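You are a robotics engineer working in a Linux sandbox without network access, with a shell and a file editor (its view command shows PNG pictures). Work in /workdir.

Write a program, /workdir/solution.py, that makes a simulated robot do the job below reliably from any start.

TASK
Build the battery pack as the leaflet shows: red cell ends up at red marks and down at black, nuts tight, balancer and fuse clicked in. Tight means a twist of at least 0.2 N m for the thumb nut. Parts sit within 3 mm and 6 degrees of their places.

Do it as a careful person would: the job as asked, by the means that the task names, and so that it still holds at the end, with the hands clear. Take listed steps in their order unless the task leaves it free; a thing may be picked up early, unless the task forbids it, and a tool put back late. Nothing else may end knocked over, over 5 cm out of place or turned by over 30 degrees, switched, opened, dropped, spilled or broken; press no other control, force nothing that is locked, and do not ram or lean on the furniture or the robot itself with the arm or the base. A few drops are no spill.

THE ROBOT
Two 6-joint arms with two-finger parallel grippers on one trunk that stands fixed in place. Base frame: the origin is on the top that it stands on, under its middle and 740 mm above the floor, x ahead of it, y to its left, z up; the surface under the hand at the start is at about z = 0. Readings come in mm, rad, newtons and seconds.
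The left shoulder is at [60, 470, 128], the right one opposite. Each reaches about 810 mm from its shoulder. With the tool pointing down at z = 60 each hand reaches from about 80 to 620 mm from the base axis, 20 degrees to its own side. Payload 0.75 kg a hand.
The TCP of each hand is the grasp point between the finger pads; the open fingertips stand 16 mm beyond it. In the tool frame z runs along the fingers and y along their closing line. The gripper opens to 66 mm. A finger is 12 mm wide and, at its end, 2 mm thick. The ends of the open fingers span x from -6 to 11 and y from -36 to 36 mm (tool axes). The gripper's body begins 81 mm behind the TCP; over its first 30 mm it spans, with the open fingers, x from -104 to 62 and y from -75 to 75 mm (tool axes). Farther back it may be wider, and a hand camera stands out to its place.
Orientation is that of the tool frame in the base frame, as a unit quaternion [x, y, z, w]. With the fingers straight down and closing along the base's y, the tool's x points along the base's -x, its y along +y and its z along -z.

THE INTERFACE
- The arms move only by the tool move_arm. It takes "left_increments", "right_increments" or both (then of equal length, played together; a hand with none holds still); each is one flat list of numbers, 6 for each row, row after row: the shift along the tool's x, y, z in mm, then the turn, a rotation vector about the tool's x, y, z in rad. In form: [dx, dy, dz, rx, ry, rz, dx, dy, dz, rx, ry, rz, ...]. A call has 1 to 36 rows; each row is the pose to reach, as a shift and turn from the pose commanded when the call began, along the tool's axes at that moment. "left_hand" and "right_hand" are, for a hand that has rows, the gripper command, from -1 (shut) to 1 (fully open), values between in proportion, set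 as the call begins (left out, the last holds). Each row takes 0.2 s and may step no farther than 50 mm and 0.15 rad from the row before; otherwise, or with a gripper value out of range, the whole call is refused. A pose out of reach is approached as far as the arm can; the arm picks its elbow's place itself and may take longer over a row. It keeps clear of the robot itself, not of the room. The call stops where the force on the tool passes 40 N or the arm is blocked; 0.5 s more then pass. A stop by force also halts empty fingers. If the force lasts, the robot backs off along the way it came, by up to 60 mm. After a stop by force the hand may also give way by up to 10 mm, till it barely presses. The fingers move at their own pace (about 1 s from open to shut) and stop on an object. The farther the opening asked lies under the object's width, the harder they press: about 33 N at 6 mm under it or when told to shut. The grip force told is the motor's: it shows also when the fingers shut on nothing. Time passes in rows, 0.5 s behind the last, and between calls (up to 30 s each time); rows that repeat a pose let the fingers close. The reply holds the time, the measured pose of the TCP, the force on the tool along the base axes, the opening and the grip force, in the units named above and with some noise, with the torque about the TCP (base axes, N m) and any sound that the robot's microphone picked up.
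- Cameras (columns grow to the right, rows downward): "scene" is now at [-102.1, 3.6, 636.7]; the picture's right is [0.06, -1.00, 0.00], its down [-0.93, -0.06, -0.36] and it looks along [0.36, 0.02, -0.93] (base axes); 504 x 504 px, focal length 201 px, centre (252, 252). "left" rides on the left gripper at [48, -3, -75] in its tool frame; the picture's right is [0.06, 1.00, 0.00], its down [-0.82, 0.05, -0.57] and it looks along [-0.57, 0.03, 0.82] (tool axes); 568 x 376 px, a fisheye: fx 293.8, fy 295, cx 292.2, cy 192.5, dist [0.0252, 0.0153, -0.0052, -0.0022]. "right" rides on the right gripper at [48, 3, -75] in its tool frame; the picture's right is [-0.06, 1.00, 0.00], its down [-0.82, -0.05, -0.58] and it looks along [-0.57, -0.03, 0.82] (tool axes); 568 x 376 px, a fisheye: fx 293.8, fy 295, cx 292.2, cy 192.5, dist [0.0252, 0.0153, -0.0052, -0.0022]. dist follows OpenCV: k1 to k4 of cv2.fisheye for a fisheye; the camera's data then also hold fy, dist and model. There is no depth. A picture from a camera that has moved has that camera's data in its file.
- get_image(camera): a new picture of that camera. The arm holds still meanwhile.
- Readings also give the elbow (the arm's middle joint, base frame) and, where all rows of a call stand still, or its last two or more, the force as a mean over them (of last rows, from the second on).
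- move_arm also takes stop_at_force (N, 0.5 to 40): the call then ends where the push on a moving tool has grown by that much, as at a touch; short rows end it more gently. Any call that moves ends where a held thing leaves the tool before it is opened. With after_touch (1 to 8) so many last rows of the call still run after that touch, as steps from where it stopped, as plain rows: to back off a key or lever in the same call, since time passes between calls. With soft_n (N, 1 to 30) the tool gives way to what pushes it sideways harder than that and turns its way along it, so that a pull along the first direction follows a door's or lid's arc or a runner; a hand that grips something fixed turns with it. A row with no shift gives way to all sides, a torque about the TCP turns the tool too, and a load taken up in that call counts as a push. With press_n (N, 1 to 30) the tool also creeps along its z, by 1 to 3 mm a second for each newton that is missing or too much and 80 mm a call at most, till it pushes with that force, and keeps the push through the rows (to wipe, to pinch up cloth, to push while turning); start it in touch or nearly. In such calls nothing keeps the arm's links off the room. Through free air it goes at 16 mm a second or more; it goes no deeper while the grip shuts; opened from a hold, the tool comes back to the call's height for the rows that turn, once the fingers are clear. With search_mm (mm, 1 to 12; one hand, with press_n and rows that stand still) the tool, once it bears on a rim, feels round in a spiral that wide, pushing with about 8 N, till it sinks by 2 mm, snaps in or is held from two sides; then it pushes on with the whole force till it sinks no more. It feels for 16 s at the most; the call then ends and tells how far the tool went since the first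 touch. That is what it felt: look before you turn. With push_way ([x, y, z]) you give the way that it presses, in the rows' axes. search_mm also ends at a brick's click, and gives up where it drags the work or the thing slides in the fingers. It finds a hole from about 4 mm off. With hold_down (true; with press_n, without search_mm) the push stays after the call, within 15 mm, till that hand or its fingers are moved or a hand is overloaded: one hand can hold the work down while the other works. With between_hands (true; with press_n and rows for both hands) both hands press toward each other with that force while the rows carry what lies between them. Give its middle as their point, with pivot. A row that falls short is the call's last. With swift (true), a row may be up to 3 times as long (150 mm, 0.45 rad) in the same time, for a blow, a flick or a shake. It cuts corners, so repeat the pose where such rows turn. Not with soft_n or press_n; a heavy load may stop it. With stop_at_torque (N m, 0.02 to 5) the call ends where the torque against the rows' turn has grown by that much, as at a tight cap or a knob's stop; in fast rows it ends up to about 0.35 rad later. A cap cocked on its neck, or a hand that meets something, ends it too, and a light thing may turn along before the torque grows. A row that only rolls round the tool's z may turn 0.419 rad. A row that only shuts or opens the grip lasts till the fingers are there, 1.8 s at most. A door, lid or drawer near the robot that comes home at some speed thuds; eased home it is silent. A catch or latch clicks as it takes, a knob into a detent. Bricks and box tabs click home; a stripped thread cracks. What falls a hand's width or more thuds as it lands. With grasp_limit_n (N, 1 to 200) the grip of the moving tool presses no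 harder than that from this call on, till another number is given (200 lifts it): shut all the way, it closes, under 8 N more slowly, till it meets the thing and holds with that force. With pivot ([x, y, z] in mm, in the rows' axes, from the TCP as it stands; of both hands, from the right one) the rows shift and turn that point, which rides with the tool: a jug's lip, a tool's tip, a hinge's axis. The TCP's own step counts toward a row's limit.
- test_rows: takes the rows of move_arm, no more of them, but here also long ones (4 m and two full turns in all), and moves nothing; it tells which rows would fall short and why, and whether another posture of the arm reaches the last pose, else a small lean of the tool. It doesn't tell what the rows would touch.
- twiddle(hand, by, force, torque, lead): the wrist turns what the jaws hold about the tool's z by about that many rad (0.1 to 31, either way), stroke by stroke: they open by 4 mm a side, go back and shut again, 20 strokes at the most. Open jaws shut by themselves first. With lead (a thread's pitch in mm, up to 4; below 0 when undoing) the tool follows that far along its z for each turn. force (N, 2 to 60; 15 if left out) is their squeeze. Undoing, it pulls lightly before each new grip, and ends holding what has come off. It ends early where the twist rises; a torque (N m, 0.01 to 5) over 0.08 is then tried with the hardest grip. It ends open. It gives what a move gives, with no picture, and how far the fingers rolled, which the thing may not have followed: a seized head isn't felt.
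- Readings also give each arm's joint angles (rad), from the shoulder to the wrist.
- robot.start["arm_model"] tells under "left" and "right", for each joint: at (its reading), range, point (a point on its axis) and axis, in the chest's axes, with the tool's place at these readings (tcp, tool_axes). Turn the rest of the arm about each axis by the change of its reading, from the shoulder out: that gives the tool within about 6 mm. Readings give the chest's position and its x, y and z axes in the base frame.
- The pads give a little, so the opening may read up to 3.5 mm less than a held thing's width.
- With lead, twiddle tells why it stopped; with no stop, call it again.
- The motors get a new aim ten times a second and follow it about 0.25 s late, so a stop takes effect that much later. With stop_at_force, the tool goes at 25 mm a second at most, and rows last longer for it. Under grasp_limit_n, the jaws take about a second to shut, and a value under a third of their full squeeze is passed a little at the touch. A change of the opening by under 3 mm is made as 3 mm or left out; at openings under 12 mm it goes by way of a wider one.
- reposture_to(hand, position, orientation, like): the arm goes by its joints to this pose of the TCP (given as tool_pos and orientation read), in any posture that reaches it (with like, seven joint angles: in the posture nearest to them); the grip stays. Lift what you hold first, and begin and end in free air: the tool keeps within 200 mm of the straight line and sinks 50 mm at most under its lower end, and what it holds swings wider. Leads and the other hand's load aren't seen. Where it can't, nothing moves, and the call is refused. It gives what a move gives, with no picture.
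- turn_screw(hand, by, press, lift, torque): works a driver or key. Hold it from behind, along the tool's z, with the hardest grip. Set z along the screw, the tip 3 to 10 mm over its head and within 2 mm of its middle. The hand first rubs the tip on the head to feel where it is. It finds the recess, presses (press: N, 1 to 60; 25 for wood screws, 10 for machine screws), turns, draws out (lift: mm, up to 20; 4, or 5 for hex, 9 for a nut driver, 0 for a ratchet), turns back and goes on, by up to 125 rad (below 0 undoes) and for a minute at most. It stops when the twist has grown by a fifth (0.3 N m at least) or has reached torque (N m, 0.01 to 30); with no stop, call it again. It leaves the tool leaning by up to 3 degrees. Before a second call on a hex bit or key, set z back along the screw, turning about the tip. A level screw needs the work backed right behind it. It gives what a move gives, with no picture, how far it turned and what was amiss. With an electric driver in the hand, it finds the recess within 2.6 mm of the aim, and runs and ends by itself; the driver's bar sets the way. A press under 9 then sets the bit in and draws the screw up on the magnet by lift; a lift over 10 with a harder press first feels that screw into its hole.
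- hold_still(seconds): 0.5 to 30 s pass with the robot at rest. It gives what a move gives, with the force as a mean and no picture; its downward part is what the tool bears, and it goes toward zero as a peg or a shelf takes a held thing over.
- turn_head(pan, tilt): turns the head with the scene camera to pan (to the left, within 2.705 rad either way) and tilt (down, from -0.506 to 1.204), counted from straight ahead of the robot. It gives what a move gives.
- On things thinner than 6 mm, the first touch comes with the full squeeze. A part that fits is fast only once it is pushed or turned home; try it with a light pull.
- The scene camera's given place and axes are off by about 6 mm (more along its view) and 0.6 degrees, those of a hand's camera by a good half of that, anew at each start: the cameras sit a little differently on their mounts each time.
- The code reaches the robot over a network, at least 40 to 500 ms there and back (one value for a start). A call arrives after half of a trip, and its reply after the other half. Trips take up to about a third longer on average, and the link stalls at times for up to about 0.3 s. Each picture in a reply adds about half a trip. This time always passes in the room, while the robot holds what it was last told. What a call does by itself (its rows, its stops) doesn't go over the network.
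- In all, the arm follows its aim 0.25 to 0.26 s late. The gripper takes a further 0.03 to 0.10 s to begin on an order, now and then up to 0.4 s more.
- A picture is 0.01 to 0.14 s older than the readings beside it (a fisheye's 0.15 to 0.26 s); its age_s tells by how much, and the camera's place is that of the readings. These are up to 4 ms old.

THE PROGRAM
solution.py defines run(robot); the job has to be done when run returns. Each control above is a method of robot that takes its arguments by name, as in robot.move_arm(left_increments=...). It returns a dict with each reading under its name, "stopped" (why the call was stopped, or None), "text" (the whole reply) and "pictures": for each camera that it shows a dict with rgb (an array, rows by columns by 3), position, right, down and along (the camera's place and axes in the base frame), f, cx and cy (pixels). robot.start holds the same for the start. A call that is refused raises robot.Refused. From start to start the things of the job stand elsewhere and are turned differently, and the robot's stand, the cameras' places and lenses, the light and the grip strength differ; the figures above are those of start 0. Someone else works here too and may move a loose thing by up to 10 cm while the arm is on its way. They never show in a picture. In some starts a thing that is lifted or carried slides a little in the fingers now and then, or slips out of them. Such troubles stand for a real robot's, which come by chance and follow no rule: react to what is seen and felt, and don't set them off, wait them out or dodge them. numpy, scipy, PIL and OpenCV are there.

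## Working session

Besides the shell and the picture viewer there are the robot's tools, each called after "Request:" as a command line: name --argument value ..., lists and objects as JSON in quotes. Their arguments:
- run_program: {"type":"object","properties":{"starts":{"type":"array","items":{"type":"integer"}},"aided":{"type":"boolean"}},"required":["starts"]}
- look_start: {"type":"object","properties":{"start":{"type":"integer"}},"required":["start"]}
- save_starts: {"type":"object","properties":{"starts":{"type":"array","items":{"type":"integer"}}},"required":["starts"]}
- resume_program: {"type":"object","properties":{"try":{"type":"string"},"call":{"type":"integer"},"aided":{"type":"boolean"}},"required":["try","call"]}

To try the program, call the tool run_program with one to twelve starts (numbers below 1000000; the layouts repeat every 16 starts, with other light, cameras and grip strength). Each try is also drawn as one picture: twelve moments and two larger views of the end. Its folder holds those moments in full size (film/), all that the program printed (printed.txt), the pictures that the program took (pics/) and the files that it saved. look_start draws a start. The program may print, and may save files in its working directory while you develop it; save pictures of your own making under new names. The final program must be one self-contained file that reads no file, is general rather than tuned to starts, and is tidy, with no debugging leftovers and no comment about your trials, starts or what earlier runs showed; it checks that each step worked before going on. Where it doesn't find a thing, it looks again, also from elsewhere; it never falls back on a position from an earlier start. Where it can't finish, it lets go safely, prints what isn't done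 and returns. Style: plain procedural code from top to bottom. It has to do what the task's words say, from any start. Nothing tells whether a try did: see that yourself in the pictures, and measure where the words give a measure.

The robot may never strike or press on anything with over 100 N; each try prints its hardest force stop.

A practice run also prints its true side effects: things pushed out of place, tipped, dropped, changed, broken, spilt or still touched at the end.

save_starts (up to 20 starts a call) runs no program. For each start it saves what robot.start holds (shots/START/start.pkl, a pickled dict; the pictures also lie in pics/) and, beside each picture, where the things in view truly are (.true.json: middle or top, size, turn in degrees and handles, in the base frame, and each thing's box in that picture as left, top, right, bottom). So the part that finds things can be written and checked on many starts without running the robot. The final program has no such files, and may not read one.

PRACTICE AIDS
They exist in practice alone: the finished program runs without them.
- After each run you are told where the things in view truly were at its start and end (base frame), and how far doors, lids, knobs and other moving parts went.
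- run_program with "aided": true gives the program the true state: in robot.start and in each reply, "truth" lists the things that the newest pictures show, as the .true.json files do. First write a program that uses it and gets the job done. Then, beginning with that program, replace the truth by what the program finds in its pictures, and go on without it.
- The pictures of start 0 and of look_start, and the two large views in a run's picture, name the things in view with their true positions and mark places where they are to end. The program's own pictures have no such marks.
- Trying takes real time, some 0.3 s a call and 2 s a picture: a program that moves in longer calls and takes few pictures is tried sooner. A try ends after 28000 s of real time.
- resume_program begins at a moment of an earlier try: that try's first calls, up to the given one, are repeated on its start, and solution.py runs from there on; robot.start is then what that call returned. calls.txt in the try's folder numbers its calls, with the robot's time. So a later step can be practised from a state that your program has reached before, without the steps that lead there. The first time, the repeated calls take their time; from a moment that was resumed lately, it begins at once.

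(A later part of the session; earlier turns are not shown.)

```bash
cd /workdir; cat src/a_geometry.py src/b_parts.py
```

```text
from types import SimpleNamespace

import cv2
import numpy as np
from scipy.spatial.transform import Rotation

S = SimpleNamespace()
HANDS = ("left", "right")
UP = np.array([0.0, 0.0, 1.0])
DEG = np.pi / 180


class Setback(Exception):
    """A step went wrong: why, and which thing, if any, has to be looked for."""


# ---------------------------------------------------------------- poses (4 x 4, mm and rad)

def pose(shift=(0, 0, 0), turn=(0, 0, 0)):
    T = np.eye(4)
    T[:3, :3] = cv2.Rodrigues(np.array(turn, float))[0]
    T[:3, 3] = shift
    return T


def flat(x, y, z, yaw=0.0):
    return pose((x, y, z), (0, 0, yaw))


def inverse(T):
    return np.linalg.inv(T)


def apply(T, points):
    return np.asarray(points, float) @ T[:3, :3].T + T[:3, 3]


def turn_of(T):
    return Rotation.from_matrix(T[:3, :3]).as_rotvec()


def yaw_of(T):
    return np.arctan2(T[1, 0], T[0, 0])


def wrap(angle, period=2 * np.pi):
    return (angle + period / 2) % period - period / 2


def unit(v):
    return v / (np.linalg.norm(v, axis=-1, keepdims=True) + 1e-12)


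def shifted(T, by):
    return pose(by) @ T


def between(A, B, share):
    T = A @ pose(turn=share * turn_of(inverse(A) @ B))
    T[:3, 3] = A[:3, 3] + share * (B[:3, 3] - A[:3, 3])
    return T


def apart(A, B):
    """Shift and turn, along the base axes, that take pose A to pose B."""
    return np.r_[B[:3, 3] - A[:3, 3], turn_of(B @ inverse(A))]


def moved(T, step):
    M = pose(turn=step[3:]) @ T
    M[:3, 3] = T[:3, 3] + step[:3]
    return M


# ---------------------------------------------------------------- shapes made of boxes and rods

def box(x, y, z, colour, holes=(), bevel=0.0):
    """Spans along x, y and z; holes (x, y, radius) go through along z, and begin under their bevel."""
    return dict(low=np.array([x[0], y[0], z[0]], float), high=np.array([x[1], y[1], z[1]], float),
                colour=colour, holes=holes, bevel=bevel)


def rod(x, y, radius, z, colour):
    return dict(box(around(x, 2 * radius), around(y, 2 * radius), z, colour), rod=np.array([x, y, radius, *z], float))


def around(middle, size):
    return middle - size / 2, middle + size / 2


def line_points(a, b, spacing=1.0):
    count = max(1, int(round(np.linalg.norm(b - a) / spacing)) - 2)
    share = (np.arange(count) + 1.5) / (count + 2)
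    return np.c_[a + np.outer(share, b - a), np.tile(unit(b - a), (count, 1))]


def circle_points(x, y, radius, z):
    a = np.linspace(0, 2 * np.pi, max(16, int(6.3 * radius)), endpoint=False)
    return np.c_[x + radius * np.cos(a), y + radius * np.sin(a), np.full(len(a), z), -np.sin(a), np.cos(a), 0 * a]


def shape(solids):
    """Adds points along all edges (place and direction) to a list of solids."""
    edges = []
    for s in solids:
        if "rod" in s:
            x, y, radius, z0, z1 = s["rod"]
            edges += [circle_points(x, y, radius, z) for z in ((z0, z1) if z1 - z0 > 0.5 else (z1,))]
            continue
        low, high = s["low"], s["high"]
        levels = [(a, b) if b - a > 0.5 else (b,) for a, b in zip(low, high)]
        for i, j, k in ((0, 1, 2), (1, 2, 0), (2, 0, 1)):
            for u in levels[j] if len(levels[i]) == 2 else ():
                for v in levels[k]:
                    a, b = low.copy(), high.copy()
                    a[[j, k]] = b[[j, k]] = u, v
                    edges.append(line_points(a, b))
        edges += [circle_points(*hole, high[2] - s["bevel"]) for hole in s["holes"]]
    boxes = np.array([(s["low"], s["high"]) for s in solids])
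    return dict(solids=solids, edges=np.vstack(edges), boxes=boxes, low=boxes.min((0, 1)) - 1, high=boxes.max((0, 1)) + 1)


def corners_of(boxes):
    return np.vstack([np.where(pick, boxes[:, 0], boxes[:, 1]) for pick in np.ndindex(2, 2, 2)])


def room_between(boxes, points):
    """How far the nearest point stays outside the boxes (below 0: inside)."""
    return np.maximum(boxes[:, None, 0] - points, points - boxes[:, None, 1]).max(2).min(initial=1000)


def cross_box(low, high, eye, rays):
    a, b = (low - eye) / rays, (high - eye) / rays
    near = np.minimum(a, b)
    return near, near.max(1), np.maximum(a, b).min(1)


def cross_tube(x, y, radius, eye, rays):
    ox, oy = eye[0] - x, eye[1] - y
    a = rays[:, 0] ** 2 + rays[:, 1] ** 2
    b = ox * rays[:, 0] + oy * rays[:, 1]
    square = b * b - a * (ox * ox + oy * oy - radius * radius)
    root = np.sqrt(np.maximum(square, 0))
    return np.where(square > 0, (-b - root) / a, np.inf), (-b + root) / a


def cast_solid(solid, eye, rays):
    """How far each ray goes before it meets the solid, and the surface's normal there."""
    normal = np.zeros_like(rays)
    if "rod" in solid:
        x, y, radius, z0, z1 = solid["rod"]
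        near, far = cross_tube(x, y, radius, eye, rays)
        a, b = (z0 - eye[2]) / rays[:, 2], (z1 - eye[2]) / rays[:, 2]
        t, far = np.maximum(near, np.minimum(a, b)), np.minimum(far, np.maximum(a, b))
        t[(t >= far) | (t < 0)] = np.inf
        side = np.isfinite(t) & (t == near)
        normal[:, 2] = -np.sign(rays[:, 2]) * ~side
        normal[side, :2] = (eye[:2] + t[side, None] * rays[side, :2] - (x, y)) / radius
        return t, normal
    near, t, far = cross_box(solid["low"], solid["high"], eye, rays)
    face = near.argmax(1)
    normal[np.arange(len(t)), face] = -np.sign(rays[np.arange(len(t)), face])
    t[(t >= far) | (t < 0)] = np.inf
    rim = t + solid["bevel"] / np.abs(rays[:, 2])
    for x, y, radius in solid["holes"]:
        enter, wall = cross_tube(x, y, radius, eye, rays)
        inside = (enter < rim) & (rim < wall) & (face == 2)
        t[inside] = np.where(wall < far, wall, np.inf)[inside]
        normal[inside] = -UP
    return t, normal


def cast(things, eye, rays):
    """Distance and colour of what each ray meets among the (shape, pose) pairs or on the table.
    There are two colours: in light from above, and in the hand's shadow, where metal is dark."""
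    depth = np.where(rays[:, 2] < 0, -(eye[2] + 2) / np.minimum(rays[:, 2], -1e-6), 1e6)
    colour = np.tile(np.outer((1, 0.6), TABLE), (len(rays), 1, 1))
    for form, T in things:
        own_eye, own_rays = apply(inverse(T), eye), rays @ T[:3, :3] + 1e-9
        _, near, far = cross_box(form["low"], form["high"], own_eye, own_rays)
        some = np.flatnonzero((near < far) & (near < depth) & (far > 0))
        for solid in form["solids"] if len(some) else ():
            t, normal = cast_solid(solid, own_eye, own_rays[some])
            nearer = t < depth[some]
            if nearer.any():
                rise = normal[nearer] @ T[2, :3]
                depth[some[nearer]] = t[nearer]
                light = np.c_[0.64 + np.where(rise > 0, 0.36, 0.16) * rise, 0.75 - 0.15 * abs(rise)]
                colour[some[nearer]] = (light * (1, 0.35 if solid["colour"] in METALS else 1))[..., None] * solid["colour"]
    return depth, colour


# ---------------------------------------------------------------- cameras

def to_pixels(lens, points):
    """Pixels of points that are given in the camera's frame."""
    off = np.hypot(points[..., 0], points[..., 1]) + 1e-9
    if "dist" in lens:
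        a = np.minimum(np.arctan2(off, points[..., 2]), 1.5)
        scale = a * np.polyval(np.r_[lens["dist"][::-1], 1], a * a) / off
    else:
        scale = 1 / np.maximum(points[..., 2], 1.0)
    return np.stack([lens["f"] * scale * points[..., 0] + lens["cx"] - 0.5,
                     lens.get("fy", lens["f"]) * scale * points[..., 1] + lens["cy"] - 0.5], -1)


def to_rays(lens, pixels):
    """Unit rays, in the camera's frame, through pixels."""
    xy = (np.asarray(pixels, float) + 0.5 - (lens["cx"], lens["cy"])) / (lens["f"], lens.get("fy", lens["f"]))
    if "dist" not in lens:
        return unit(np.c_[xy, np.ones(len(xy))])
    a = off = np.linalg.norm(xy, axis=1) + 1e-9
    for _ in range(5):
        a = off / np.polyval(np.r_[lens["dist"][::-1], 1], a * a)
    return np.c_[xy * (np.sin(a) / off)[:, None], np.cos(a)]


def pick_up(image, pixels):
    """The image's values at pixels (an array of rows by columns by 2)."""
    return cv2.remap(image, pixels.astype(np.float32), None, cv2.INTER_LINEAR, borderMode=cv2.BORDER_REPLICATE)


def is_free(view, pixels):
    """Which pixels lie in the picture and off the fingers."""
    return cv2.remap(view["free"], pixels.reshape(-1, 1, 2).astype(np.float32), None, cv2.INTER_NEAREST).ravel() > 0


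def visible_edges(view, eye_pose, form, T, things, most=500):
    """Points on the edges of a thing that the camera should see, with the step in colour across each."""
    eye = eye_pose[:3, 3]
    own_eye = apply(inverse(T), eye)
    edges = [form["edges"]]
    for x, y, radius, z0, z1 in [s["rod"] for s in form["solids"] if "rod" in s]:
        toward = own_eye[:2] - (x, y)
        if z1 - z0 > 2 and np.linalg.norm(toward) > 1.2 * radius:
            for a in np.arctan2(toward[1], toward[0]) + np.array([-1, 1]) * np.arccos(radius / np.linalg.norm(toward)):
                foot = np.array([x + radius * np.cos(a), y + radius * np.sin(a), z0])
                edges.append(line_points(foot, foot + (z1 - z0) * UP))
    edges = np.vstack(edges)
    points = apply(T, edges[:, :3])
    reach = np.linalg.norm(points - eye, axis=1)
    across = np.cross(unit(points - eye), edges[:, 3:] @ T[:3, :3].T)
    length = np.linalg.norm(across, axis=1) * view["f"] / reach
    length *= is_free(view, to_pixels(view, apply(inverse(eye_pose), points)))
    keep = np.diff(np.floor(np.cumsum(length) / max(1.5, length.sum() / (3 * most))), prepend=0) > 0
    edges, points, reach, across = edges[keep], points[keep], reach[keep], unit(across[keep])
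    if not len(edges):
        return edges, np.zeros((0, 2, 3))
    seen = [cast(things, eye, unit(points + across * (side * reach / view["f"])[:, None] - eye))
            for side in (-1.2, 1.2, -0.1, 0.1)]
    step = seen[1][1] - seen[0][1]
    keep = np.abs(np.minimum(seen[2][0], seen[3][0]) - reach) < 3 + reach / view["f"]
    size = (step[:, 0] ** 2).sum(1)
    keep &= (size > 30 ** 2) & (((seen[3][1] - seen[2][1]) * step)[:, 0].sum(1) > 0.5 * size)
    return edges[keep], step[keep]


def edge_pixels(view, relative, edges):
    """For edge points of a thing at a pose relative to the camera: their pixels, the edges' normals in the
    picture, and how the pixels move with a small shift and turn of the thing along its own axes."""
    points = apply(relative, edges[:, :3])
    pixels = to_pixels(view, points)
    slope = (to_pixels(view, points[:, None] + 0.01 * relative[:3, :3].T) - pixels[:, None]).transpose(0, 2, 1) / 0.01
    along = unit(np.einsum("nij,nj->ni", slope, edges[:, 3:]))
    return pixels, np.c_[-along[:, 1], along[:, 0]], np.concatenate([slope, np.cross(edges[:, None, :3], slope)], 2)


def nearest_edges(view, pixels, normals, steps, span):
    """For each point, how far along its normal the picture has an edge with an expected step in colour,
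    and how clear that edge is (0 to 1)."""
    offsets = np.arange(-span - 1.5, span + 1.51, 0.5)
    profile = pick_up(view["image"], pixels[:, None] + normals[:, None] * offsets[None, :, None])
    change = profile[:, 4:] - profile[:, :-4]
    offsets = offsets[2:-2]
    size = np.linalg.norm(steps, axis=2).mean(1)
    strength = np.einsum("nsc,nlc->nsl", change, unit(steps)).max(2)
    likeness = np.clip(strength / (np.linalg.norm(change, axis=2) + 1), 0, 1)
    clear = np.clip(strength / (6 + 0.22 * size[:, None]), 0, 1) * np.clip((likeness - 0.4) / 0.4, 0, 1)
    peak = (strength[:, 1:-1] >= strength[:, :-2]) & (strength[:, 1:-1] > strength[:, 2:])
    merit = peak * clear[:, 1:-1] * np.sqrt(np.abs(strength[:, 1:-1])) / (1 + 2 * (offsets[1:-1] / span) ** 2)
    n, best = np.arange(len(pixels)), merit.argmax(1) + 1
    a, b, c = strength[n, best - 1], strength[n, best], strength[n, best + 1]
    fraction = np.clip((a - c) / np.minimum(2 * (a - 2 * b + c), -1e-6), -0.5, 0.5)
    return offsets[best] + 0.5 * fraction, clear[n, best] * (merit[n, best - 1] > 0)


# ---------------------------------------------------------------- the parts (origin: middle of the underside)

TABLE, WOOD, PLATE, SOCKET = (115, 135, 145), (230, 220, 180), (95, 95, 97), (74, 74, 74)
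WHITE, INK, BLACK, DARK = (218, 218, 210), (235, 235, 225), (55, 55, 55), (25, 22, 20)
RED, TEAL, CAP, COPPER = (220, 55, 50), (60, 175, 165), (190, 190, 185), (175, 100, 55)
STEEL, THREAD, BRASS, TAB = (135, 140, 140), (300, 300, 295), (195, 155, 45), (235, 180, 130)
ORANGE, YELLOW, GREEN, PURPLE = (225, 120, 50), (235, 195, 50), (55, 145, 70), (120, 65, 160)
METALS = (CAP, STEEL, THREAD, TAB)

ROW, SOCKET_ROW = 22.3, -35.7
HOLES, PEGS, STUDS = (75, 45, 15, -15, -45, -75), (60, 0, -60), (108, -108)
TRAY_HOLES = [(x, y) for x in (-28, 28) for y in (-52, 0, 52)]
HOLDERS = {"balancer": (42, 75), "fuse": (42, 12)}
OVER = pose(turn=(np.pi, 0, 0))


def slab(width, length, z, colour, at=(0, 0), **more):
    return box(around(at[0], width), around(at[1], length), z, colour, **more)


def base_solids():
    face = ROW - 16.1
    solids = [slab(110, 259.6, (0, 8), PLATE),
              slab(32.2, 190, (8, 32), WHITE, (ROW, 0), holes=[(ROW, y, 11.15) for y in HOLES], bevel=1.9)]
    for i, y in enumerate(HOLES):
        colour = BLACK if i % 2 else RED
        solids += [rod(ROW, y, 6.1, (8, 8.3), COPPER), slab(18, 18, (8, 8.1), colour, (-4.7, y)),
                   box((face - 0.1, face), around(y, 18), around(21, 18), colour)]
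        for across, along in ((3.4, 11.7), (11.7, 3.4))[:2 - i % 2]:
            solids += [slab(across, along, (8, 8.2), INK, (-4.7, y)),
                       box((face - 0.2, face), around(y, along), around(21, across), INK)]
    for y, length, slot in ((55, 48, (4.9, 30.6)), (-55, 33, (3.7, 20.6))):
        solids += [slab(18.3, length, (8, 22), SOCKET, (SOCKET_ROW, y)), slab(*slot, (22, 22.1), DARK, (SOCKET_ROW, y))]
    for y, colour in zip(STUDS, (RED, BLACK)):
        solids += [rod(SOCKET_ROW, y, 6, (8, 19.3), colour), rod(ROW, y, 6.5, (8, 68), STEEL),
                   rod(ROW, y, 6.5, (68, 68.1), WHITE), rod(ROW, y, 2.9, (68, 99), STEEL),
                   rod(ROW, y, 2.9, (99, 113), THREAD)]
    return solids


STUD_HOLES = [(0, y, 3.35) for y in STUDS]
FORMS = {kind: shape(solids) for kind, solids in {
    "base": base_solids(),
    "leaflet": [box((0, 302), (-213, 213), (-2, 0), INK), box((13, 72), (-198, -48), (0, 0.1), BLACK),
                box((44, 63), (-192, -54), (0, 0.2), YELLOW)],
    "cell tray": [slab(100, 160, (0, 24), WOOD, holes=[(x, y, 12.3) for x, y in TRAY_HOLES])],
    "parts tray": [slab(149.5, 219.5, (0, 8), WOOD), slab(16.5, 44, (8, 21), WOOD, HOLDERS["balancer"]),
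                   slab(16.5, 29, (8, 21), WOOD, HOLDERS["fuse"])],
    "cell": [rod(0, 0, 10.33, (0.2, 57.7), TEAL), rod(0, 0, 10.37, (57.7, 68.5), RED),
             rod(0, 0, 4, (68.5, 70.1), CAP), rod(0, 0, 8.5, (-0.4, -0.3), CAP)],
    "frame": [slab(32.3, 240.4, (0, 10), WHITE, holes=STUD_HOLES + [(0, y, 11.29) for y in HOLES])]
    + [slab(8.1, 4, (10, 24), WHITE, (0, y)) for y in PEGS],
    "link": [slab(16, 44, (0, 2.3), TAB), slab(16, 24, (2.3, 14), ORANGE), slab(8.75, 4.8, (14, 14.1), DARK)],
    "bar": [slab(32.2, 240, (0, 10), YELLOW, holes=STUD_HOLES)],
    "nut": [rod(0, 0, 12.9, (0, 14), BRASS), rod(0, 0, 3.15, (14, 14.1), DARK)],
    "balancer": [slab(14, 44, (12, 39), GREEN), slab(4, 30, (0, 12), CAP)],
    "fuse": [slab(12, 29, (12, 31), PURPLE), slab(3, 20, (0, 12), CAP)],
}.items()}

CELLS, LINKS, NUTS = ([f"{kind} {i + 1}" for i in range(count)] for kind, count in (("cell", 6), ("link", 3), ("nut", 2)))
THINGS = ["base", "leaflet", "cell tray", "parts tray", "frame", "bar", "balancer", "fuse"] + CELLS + LINKS + NUTS

# The outline of a finger as its hand's camera sees it: x, y outward from the pad, z (tool axes).
FINGER = np.array([[12.2, 13.5, -9], [7.2, 2.4, 16.3], [7.2, 0.2, 16.3], [-2.7, 0.2, 16.4], [-27.3, 7.1, -51]])
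TIP = np.array([2.2, 0, 16.3])


def hand_boxes(gap):
    """The gripper as boxes in the tool frame."""
    boxes = [((-23, -78, -125), (23, 78, -80)), ((-42, -42, -240), (42, 42, -92)),
             ((-105, -30, -145), (-42, 30, -98)), ((23, -24, -105), (66, 24, -68))]
    depths = (0, 3, 7, 12, 20, 30, 45, 60, 97)
    for near, far in zip(depths, depths[1:]):
        inner, outer = gap / 2 + 0.1 * near, gap / 2 + min(2.4 + 0.44 * far, 28)
        boxes += [((-min(2.7 + 0.365 * far, 28), y0, TIP[2] - far), (min(7.2 + 0.28 * far, 29), y1, TIP[2] - near))
                  for y0, y1 in ((inner, outer), (-outer, -inner))]
    return np.array(boxes, float)


def kind_of(name):
    return name.rstrip(" 123456")


def form_of(name):
    return FORMS[kind_of(name)]
```

```bash
cd /workdir; cat src/c_belief.py src/d_motion.py
```

```text
# ---------------------------------------------------------------- where everything is, and how surely
# One Kalman filter holds the pose of each camera and thing on what carries it, and for each hand
# how far its joints truly are from their readings.

NODES = list(HANDS) + ["left camera", "right camera", "scene camera"] + THINGS
NOWHERE = pose((0, 0, -5000))


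def block(name):
    return slice(6 * NODES.index(name), 6 * NODES.index(name) + 6)


def doubt(side, height, tilt, yaw):
    """A covariance from deviations in mm and degrees."""
    return np.diag(np.array([side, side, height, tilt * DEG, tilt * DEG, yaw * DEG]) ** 2)


def place(name):
    if name is None:
        return np.eye(4)
    if name in HANDS:
        return true_pose(name, S.joints[name])
    return place(S.carrier[name]) @ S.pose[name]


def relative(viewer, name):
    return inverse(place(viewer)) @ place(name)


def known():
    return [name for name in THINGS if place(name)[2, 3] > NOWHERE[2, 3] / 2]


def family(name):
    """A thing and all that it carries."""
    return [name] + [member for child in THINGS if S.carrier[child] == name for member in family(child)]


def put(name, T, carrier, spread):
    """Begins anew with a thing at a pose on its carrier."""
    S.pose[name], S.carrier[name] = T, carrier
    S.cov[block(name)] = S.cov[:, block(name)] = 0
    loosen(name, spread)


def loosen(name, spread):
    S.cov[block(name), block(name)] += spread


def lever(name, T):
    """How a pose that rides with the named thing moves, along its own axes, with a step of the whole state."""
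    A = np.zeros((6, len(S.cov)))
    while name:
        axes = T[:3, :3].T @ place(S.carrier[name])[:3, :3]
        arm = (T[:3, 3] - place(name)[:3, 3]) @ T[:3, :3]
        A[:, block(name)] = np.block([[axes, np.cross(axes.T, arm).T], [np.zeros((3, 3)), axes]])
        if name in HANDS:
            A[:, block(name)] = A[:, block(name)] @ forward(name, S.joints[name])[1]
        name = S.carrier[name]
    return A


def link(viewer, name):
    return lever(name, place(name)) - lever(viewer, place(name))


def carry(name, carrier):
    """Lets a thing ride on another carrier from now on."""
    T, change = relative(carrier, name), np.eye(len(S.cov))
    change[block(name)] = np.kron(np.eye(2), T[:3, :3]) @ link(carrier, name)
    S.pose[name], S.carrier[name], S.cov = T, carrier, change @ S.cov @ change.T


def gain_of(viewer, name):
    A = link(viewer, name)
    spread = A @ S.cov @ A.T + 1e-12 * np.eye(6)
    return S.cov @ A.T @ inverse(spread), spread


def follow(viewer, name, gain, goal):
    """Moves the state by the likeliest way till the thing stands at that pose to the viewer."""
    for _ in range(3):
        step = gain @ apart(np.eye(4), inverse(relative(viewer, name)) @ goal)
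        S.pose = {node: (np.add if node in HANDS else moved)(T, step[block(node)]) for node, T in S.pose.items()}


def sharpen(gain, spread, information):
    S.cov = S.cov - gain @ (spread - inverse(inverse(spread) + information)) @ gain.T
    S.cov = (S.cov + S.cov.T) / 2


def drift(hand):
    """The joints' offsets change as the arm moves."""
    size = min(0.0003 + 0.012 * np.linalg.norm(S.joints[hand] - S.judged[hand]), 0.025)
    loosen(hand, np.diag(size * np.array([0.35, 0.35, 0.45, 1, 1, 1])) ** 2)
    S.judged[hand] = S.joints[hand]


# ---------------------------------------------------------------- seeing

def camera_pose(picture):
    T = pose(picture["position"])
    T[:3, :3] = Rotation.from_matrix(np.transpose([picture["right"], picture["down"], picture["along"]])).as_matrix()
    return T


def tints(rgb):
    """Brightness and two damped differences of colour."""
    mixed = np.float32(rgb) @ np.float32([[1 / 6, 1, 0.5], [1 / 6, -1, 0.5], [1 / 6, 0, -1]])
    mixed[..., 1:] = 90 * np.tanh(mixed[..., 1:] / 90)
    return mixed


def finger_outline(side, gap):
    return (FINGER + (0, gap / 2, 0)) * (1, side, 1)


def make_view(source, picture):
    view = {key: picture[key] for key in ("f", "fy", "cx", "cy", "dist") if key in picture}
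    rgb = np.float32(picture["rgb"])
    view.update(camera=source + " camera", image=cv2.GaussianBlur(rgb, (0, 0), 0.6),
                tints=tints(cv2.GaussianBlur(rgb, (0, 0), 1.2)))
    hidden = np.ones(rgb.shape[:2], np.uint8)
    hidden[1:-1, 1:-1] = 0
    if source in HANDS:
        for side in (1, -1):
            corners = finger_outline(side, S.gap[source])
            corners[0] += 0.6 * (corners[0] - corners[1])
            corners[4] += 0.3 * (corners[4] - corners[3])
            pixels = to_pixels(view, apply(inverse(S.pose[view["camera"]]), corners))
            cv2.fillPoly(hidden, [np.int32(np.r_[pixels, [[side * 2000, 2000], [side * 2000, pixels[0, 1]]]])], 1)
    for hand in HANDS:
        drift(hand)
    view["free"] = 1 - cv2.dilate(hidden, np.ones((5, 5), np.uint8))
    return view


def take_view(source):
    return make_view(source, S.robot.get_image(camera=source)["pictures"][source])


def scenery(names=None):
    return [(form_of(name), place(name)) for name in names or known()]


def patch(view, name, shown, count=300):
    """Points on and round a thing (in its own frame), and the tints that the camera should see there."""
    form, eye = form_of(name), place(view["camera"])[:3, 3]
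    margin = np.clip(0.2 * min((form["high"] - form["low"])[:2]), 4, 10)
    edges = np.vstack([apply(T, member["edges"][:, :3]) for member, T in scenery(family(name))])
    points = S.random.choice(edges, count) + S.random.normal(0, margin, (count, 3))
    rays, reach = unit(points - eye), np.linalg.norm(points - eye, axis=1)
    depth, colour = cast(scenery(shown), eye, rays)
    points = eye + rays * np.where(abs(depth - reach) < 30, depth, reach)[:, None]
    return apply(inverse(place(name)), points), tints(colour[:, 0])


def likeness(view, points, expected):
    """For each set of points (camera frame), how well the picture's tints there go with the expected ones."""
    pixels = to_pixels(view, np.float32(points))
    weight = np.float32(pick_up(view["free"], pixels))[..., None]
    total = weight.sum(1, keepdims=True) + 1e-6
    seen = pick_up(view["tints"], pixels)
    seen, expected = ((t - (t * weight).sum(1, keepdims=True) / total) * weight for t in (seen, expected))
    a, b, both = ((t * u).sum((1, 2)) for t, u in ((seen, seen), (expected, expected), (seen, expected)))
    return both / np.sqrt((a + 0.15 * b) * b + 1) * np.minimum(1, total[:, 0, 0] / 60)


def rough_step(expected, spread, rate):
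    """The step from an expected pose, within its spread, that a rating of poses likes best."""
    middle, width, root = np.zeros(6), 1.3 * np.eye(6), np.linalg.cholesky(spread)
    for count in (1500, 400, 300, 300):
        draws = middle + S.random.normal(size=(count, 6)) @ width.T
        steps = draws @ root.T
        turns = expected[:3, :3] @ Rotation.from_rotvec(steps[:, 3:]).as_matrix()
        score = rate(turns, apply(expected, steps[:, :3])) - 0.004 * (draws ** 2).sum(1)
        best = draws[np.argsort(-score)[:20]]
        middle = best[0]
        width = np.linalg.cholesky(0.6 * (best - middle).T @ (best - middle) / len(best) + 1e-5 * np.eye(6))
    return root @ middle


def matching_step(view, name, spread):
    points, colours = patch(view, name, known())
    return rough_step(relative(view["camera"], name), spread, lambda turns, shifts: likeness(
        view, points @ turns.transpose(0, 2, 1) + shifts[:, None], colours))


def fine_step(view, expected, spread, step, span, edges, colour_steps):
    """Draws edge points to the picture's edges: the better step, its information and the share of points that fit."""
    pixels, normals, slopes = edge_pixels(view, expected @ pose(step[:3], step[3:]), edges)
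    off, clear = nearest_edges(view, pixels, normals, colour_steps, span)
    H = np.einsum("ni,nij->nj", normals, slopes)
    off = off + H @ step
    for _ in range(5):
        weight = clear / (1 + ((off - H @ step) / (0.2 + span / 4)) ** 2) ** 2 * 4 / (1 + len(off) / 150)
        information = (H.T * weight) @ H
        step = np.linalg.solve(information + inverse(spread), (H.T * weight) @ off)
    return step, information, np.mean((clear > 0.4) & (abs(off - H @ step) < 1))


def fit(view, name, search=True):
    """Fits a thing to a picture. Returns the share of its edges that fit (None if it can't be in sight),
    and leaves the state moved; what is needed to take the fit in is returned with it."""
    camera, form = view["camera"], form_of(name)
    expected, step = relative(camera, name), np.zeros(6)
    gain, spread = gain_of(camera, name)
    pixels, _, slopes = edge_pixels(view, expected, form["edges"][::7])
    slopes = slopes[is_free(view, pixels)]
    if len(slopes) < 4:
        return None, None
    blur = np.sqrt(np.einsum("nai,ij,naj->n", slopes, spread, slopes).mean())
    if search and blur > 2.5:
        step = matching_step(view, name, spread)
    for spans in ((6, 4, 3), (3, 2, 2)) if blur > 1.2 else ((3, 2, 2),):
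        follow(camera, name, gain, expected @ pose(step[:3], step[3:]))
        edges, colour_steps = visible_edges(view, place(camera), form, place(name), scenery())
        if len(edges) < 15:
            return None, None
        for span in spans:
            step, information, share = fine_step(view, expected, spread, step, span, edges, colour_steps)
    follow(camera, name, gain, expected @ pose(step[:3], step[3:]))
    return share, (gain, spread, information)


def see(view, name, search=True, least=0.55):
    """Takes in where a picture shows a thing. True if it does show it, None if it can't be in sight."""
    before = dict(S.pose)
    share, update = fit(view, name, search)
    if share is not None and share >= least:
        sharpen(*update)
        return True
    S.pose = before
    return None if share is None else False


def calibrate(hand, picture):
    """Finds the camera's true place on its hand from the outline of the fingers."""
    camera = hand + " camera"
    view = make_view(hand, picture)
    edges = np.vstack([line_points(*finger_outline(side, S.gap[hand])[[i, i + 1]]) * (1, 1, 1, side, side, side)
                       for side in (1, -1) for i in (0, 2, 3)])
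    expected = relative(camera, hand)
    gain, spread = gain_of(camera, hand)
    normals = edge_pixels(view, expected, edges)[1]

    def dark_inside(turns, shifts):
        pixels = to_pixels(view, edges[:, :3] @ turns.transpose(0, 2, 1) + shifts[:, None])
        inner, outer = (pick_up(view["image"], pixels + k * normals).mean(2) + 5 for k in (-3, 3))
        return np.clip(np.log(outer / inner), -0.5, 0.5).mean(1) * 2

    step = rough_step(expected, spread, dark_inside)
    for span in (6, 4, 3, 2, 2):
        step, information, share = fine_step(view, expected, spread, step, span, edges,
                                             np.tile((60.0, 70.0, 75.0), (len(edges), 1, 1)))
    if share > 0.7:
        follow(camera, hand, gain, expected @ pose(step[:3], step[3:]))
        sharpen(gain, spread, information)
    return share > 0.7


def grid(middle, half_x, half_y, spacing):
    x, y = np.meshgrid(np.arange(-half_x, half_x + 1, spacing), np.arange(-half_y, half_y + 1, spacing))
    return apply(middle, np.c_[x.ravel(), y.ravel(), np.zeros(x.size)])


def covers(name, points, margin=0.0):
    """Which points lie over or under a thing's outline."""
    form, own = form_of(name), apply(inverse(place(name)), points)
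    return ((own > form["low"] - margin) & (own < form["high"] + margin))[..., :2].all(-1)


def find(view, name, rests, spots, carrier=None, tries=5, least=0.6):
    """Looks for a thing in each of some resting poses at each of some spots that nothing else is known to take up."""
    poses, old_carrier, cov = dict(S.pose), S.carrier[name], S.cov.copy()
    to_camera, to_carrier = inverse(place(view["camera"])), inverse(place(carrier))
    others = [other for other in known() if other not in family(name) + [carrier] and S.carrier[other] not in HANDS]
    for other in others:
        spots = spots[~covers(other, spots)]
    spots = spots[is_free(view, to_pixels(view, apply(to_camera, spots)))]
    scores = np.zeros((len(rests), len(spots)))
    tiles = np.unique(np.round(spots[:, :2] / (0.5 * place(view["camera"])[2, 3])) @ (1, 1000), return_inverse=True)[1]
    for tile in np.unique(tiles):
        for i, rest in enumerate(rests):
            put(name, to_carrier @ shifted(rest, spots[tiles == tile].mean(0)), carrier, 0)
            points, colours = patch(view, name, family(name) + [carrier] * bool(carrier), 200)
            scores[i, tiles == tile] = likeness(view, apply(to_camera, apply(rest, points) + spots[tiles == tile, None]), colours)
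    best, spread = (least, None), doubt(40, 0.5, 0.2, 30)
    for _ in range(tries):
        if not scores.size or scores.max() < 0.15 or best[0] > 0.85:
            break
        i, k = np.unravel_index(scores.argmax(), scores.shape)
        alike = [np.linalg.norm(turn_of(inverse(rest) @ rests[i])) < 0.4 for rest in rests]
        scores[np.ix_(alike, np.linalg.norm(spots - spots[k], axis=1) < 22)] = 0
        put(name, to_carrier @ shifted(rests[i], spots[k]), carrier, spread)
        axes, slack = np.kron(np.eye(2), rests[i][:3, :3]), 2 + max(form_of(name)["high"] - form_of(name)["low"]) / 12
        step = matching_step(view, name, axes.T @ doubt(slack, 0.1, 0.1, 6) @ axes)
        T = S.pose[name] = S.pose[name] @ pose(step[:3], step[3:])
        if not any(covers(other, middle_of(name)) for other in others if kind_of(other) == kind_of(name)):
            best = max(best, (fit(view, name, search=False)[0] or 0, T), key=lambda pair: pair[0])
        S.pose = dict(poses)
    if best[1] is None:
        S.pose, S.carrier[name], S.cov = poses, old_carrier, cov
        return False
    put(name, best[1], carrier, spread)
    return see(view, name, search=False, least=0)


def middle_of(name):
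    return apply(place(name), (form_of(name)["low"] + form_of(name)["high"]) / 2)


def begin(robot):
    """Sets up the state from the first readings."""
    S.robot, S.random = robot, np.random.default_rng(0)
    S.pose, S.carrier, S.cov = {}, {}, np.zeros((6 * len(NODES), 6 * len(NODES)))
    S.gap, S.joints, S.arm, S.slack = {}, {}, {}, {}
    chest = pose(robot.start["chest position"])
    chest[:3, :3] = np.transpose(robot.start["chest axes"])
    for hand in HANDS:
        S.arm[hand], S.slack[hand] = arm_from(robot.start["arm_model"][hand], chest), np.zeros(6)
        mount = inverse(S.arm[hand].tool) @ camera_pose(robot.start["pictures"][hand])
        put(hand, np.zeros(6), None, np.diag(np.array([0.5, 0.6, 0.7, 2.3, 2.3, 2.5]) * DEG) ** 2)
        put(hand + " camera", mount, hand, doubt(3.5, 3.5, 0.35, 0.35))
    note(robot.start)
    S.judged, S.aim = dict(S.joints), dict(S.joints)
    for name in THINGS:
        put(name, NOWHERE, None, 0)
    put("scene camera", camera_pose(robot.start["pictures"]["scene"]), None, doubt(5, 7, 0.5, 0.5))


# ---------------------------------------------------------------- the arms

JOINTS = [0, 1, 3, 4, 5, 6]
DEAD_BAND = np.array([5, 11, 7, 3, 2, 5]) / 1000


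def arm_from(model, chest):
    tool = pose(model["tcp"])
    tool[:3, :3] = Rotation.from_matrix(np.transpose(model["tool_axes"])).as_matrix()
    return SimpleNamespace(at=np.array(model["at"])[JOINTS], limits=np.array(model["range"])[JOINTS].T,
                           points=apply(chest, model["point"])[JOINTS], tool=chest @ tool,
                           axes=unit(np.array(model["axis"])[JOINTS] @ chest[:3, :3].T))


def forward(hand, joints):
    """The tool's pose at these joint angles, and its Jacobian."""
    arm, T, axes, points = S.arm[hand], np.eye(4), [], []
    for axis, point, angle in zip(arm.axes, arm.points, joints - arm.at):
        axes.append(T[:3, :3] @ axis)
        points.append(apply(T, point))
        turn = pose(turn=axis * angle)
        T = T @ shifted(turn, point - apply(turn, point))
    T = T @ arm.tool
    return T, np.c_[np.cross(axes, T[:3, 3] - points), axes].T


def backward(hand, goal, joints):
    """Joint angles, from those given, that bring the tool to a pose."""
    scale = np.array([1, 1, 1, 200, 200, 200])
    for _ in range(40):
        T, J = forward(hand, joints)
        error, J = apart(T, goal) * scale, J * scale[:, None]
        if abs(error).max() < 0.01:
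            break
        step = np.linalg.solve(J.T @ J + 9 * np.eye(6), J.T @ error)
        joints = np.clip(joints + step * min(1, 0.4 / abs(step).max()), *S.arm[hand].limits)
    return joints


def note(reply):
    """Keeps the readings of a reply."""
    S.reply = reply
    for hand in HANDS:
        T = pose(reply[hand + "_tool_pos"], Rotation.from_quat(reply[hand + "_orientation"]).as_rotvec())
        S.gap[hand] = reply[hand + "_finger_gap"]
        S.joints[hand] = backward(hand, T, np.array(reply[hand + "_joint angles"])[JOINTS])
    return reply["stopped"]


def true_pose(hand, joints):
    return forward(hand, joints + S.pose[hand])[0]


def joints_for(hand, goal, near):
    """Joint angles at which the hand truly has a pose."""
    return backward(hand, goal, near + S.pose[hand]) - S.pose[hand]


def load_of(hand):
    return next((name for name in THINGS if S.carrier[name] == hand), None)


def send(hand, aims, trust, **options):
    """One call whose rows are these joint aims. Friction keeps a joint a dead band behind its last aim,
    so the readings tell what is commanded; trust is their weight against the aim that was sent."""
    start = inverse(forward(hand, S.aim[hand])[0])
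    rows = [apart(np.eye(4), start @ forward(hand, aim)[0]) for aim in aims]
    stopped = note(S.robot.move_arm(**{hand + "_increments": np.round(rows, 5).ravel().tolist()}, **options))
    S.aim[hand] = aims[-1] + (1 if stopped else trust) * (S.joints[hand] + DEAD_BAND * S.slack[hand] - aims[-1])
    if load_of(hand) and S.gap[hand] < 5:
        raise Setback(load_of(hand) + " slipped out", load_of(hand))
    if stopped and "press_n" not in options:
        raise Setback(stopped)


def play(hand, path, touching=False, **options):
    """Moves through joint angles, one set a row, leading each joint by its dead band."""
    joints, slack, aims, slacks = S.joints[hand], S.slack[hand], [S.aim[hand]], [S.slack[hand]]
    for following in path + path[-1:]:
        moves = abs(following - joints) > 0.0015
        joints, slack = np.where(moves, following, joints), np.where(moves, np.sign(following - joints), slack)
        last, aim = aims[-1], joints + DEAD_BAND * slack
        step = apart(forward(hand, last)[0], forward(hand, aim)[0])
        count = int(max(np.linalg.norm(step[:3]) / 44, np.linalg.norm(step[3:]) / 0.13)) + 1
        aims += [last + (aim - last) * (i + 1) / count for i in range(count)]
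        slacks += [slack] * count
    trust = 0.0 if touching else 1.0 if abs(aims[-1] - aims[0]).max() > 0.1 else 0.4
    for i in range(1, len(aims), 36):
        S.slack[hand] = slacks[i:i + 36][-1]
        send(hand, aims[i:i + 36], trust, **options)


def line(hand, joints, goal, pace=35):
    """Joint angles along a straight line from those given to a pose, so many mm apart."""
    start, path = true_pose(hand, joints), [joints]
    step = apart(start, goal)
    count = int(max(np.linalg.norm(step[:3]) / pace, np.linalg.norm(step[3:]) / 0.1)) + 1
    for i in range(count):
        path.append(joints_for(hand, between(start, goal, (i + 1) / count), path[-1]))
    return path[1:]


def go(hand, goal, pace=35, **options):
    play(hand, line(hand, S.joints[hand], goal, pace), **options)


def swing(hand, start, end):
    """Joint angles from one set to another, with the tool kept on a straight line that bends round the mast."""
    a, b = (forward(hand, joints)[0][:3, 3] for joints in (start, end))
    least = min(200, np.hypot(*a[:2]), np.hypot(*b[:2]))
    count = int(max(np.linalg.norm(b - a) / 32, abs(end - start)[[0, 3, 4, 5]].sum() / 0.12, abs(end - start).max() / 0.1)) + 1
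    path = []
    for share in np.arange(1, count + 1) / count:
        joints = start + share * (end - start)
        T, point = forward(hand, joints)[0], a + share * (b - a)
        T[:3, 3] = np.r_[point[:2] * max(1, least / np.hypot(*point[:2])), point[2]]
        path.append(backward(hand, T, joints))
    return path


def set_grip(hand, gap, **options):
    """Opens or shuts the fingers to a gap in mm."""
    return note(S.robot.move_arm(**{hand + "_increments": [0.0] * 12}, **opening(hand, gap), **options))


def opening(hand, gap):
    return {hand + "_hand": min(gap / 33 - 1, 1)}


def downward(point, yaw, lean=0.0):
    """The hand pointing down, its camera toward -x at yaw 0, leaning so that the fingers point away from the camera."""
    return flat(*point, yaw) @ pose(turn=(0, np.pi - lean, 0))


def bearing(hand, point):
    way = point - S.arm[hand].points[0]
    return np.arctan2(way[1], way[0])


def wrist_at(T):
    return apply(T, (0, 0, -200))


def stretch(hand, T):
    return np.linalg.norm(wrist_at(T) - S.arm[hand].points[1])


def arm_angles(hand, wrist):
    """The arm's heading, the upper arm's dip and the elbow's bend that bring the wrist to a point."""
    shoulder, elbow, _, own_wrist = S.arm[hand].points[1:5]
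    upper, fore, way = (np.linalg.norm(b - a) for a, b in ((shoulder, elbow), (elbow, own_wrist), (shoulder, wrist)))
    lift, bend = np.arccos(np.clip([(upper ** 2 + way ** 2 - fore ** 2) / (2 * upper * way),
                                    (way ** 2 - upper ** 2 - fore ** 2) / (2 * upper * fore)], -1, 1))
    return np.array([bearing(hand, wrist), -lift - np.arcsin((wrist - shoulder)[2] / way), bend])


def posture(hand, goal):
    """Joint angles for a pose, with the elbow up and the wrist bent the way it is for a downward tool."""
    arm, joints = S.arm[hand], np.zeros(6)
    change = arm_angles(hand, wrist_at(goal)) - arm_angles(hand, arm.points[4])
    joints[:3] = arm.at[:3] + change * (arm.axes[0, 2], 1, 1)
    T, J = forward(hand, joints)
    z, axes = goal[:3, 2] @ T[:3, :3], J[3:, 3:].T @ T[:3, :3]
    joints[3:5] = np.arctan2(z[1], z[0]) * axes[0, 2], np.arctan2(np.hypot(z[0], z[1]), z[2])
    joints[5] = turn_of(inverse(forward(hand, joints)[0]) @ goal)[2] * axes[2, 2]
    return joints
```

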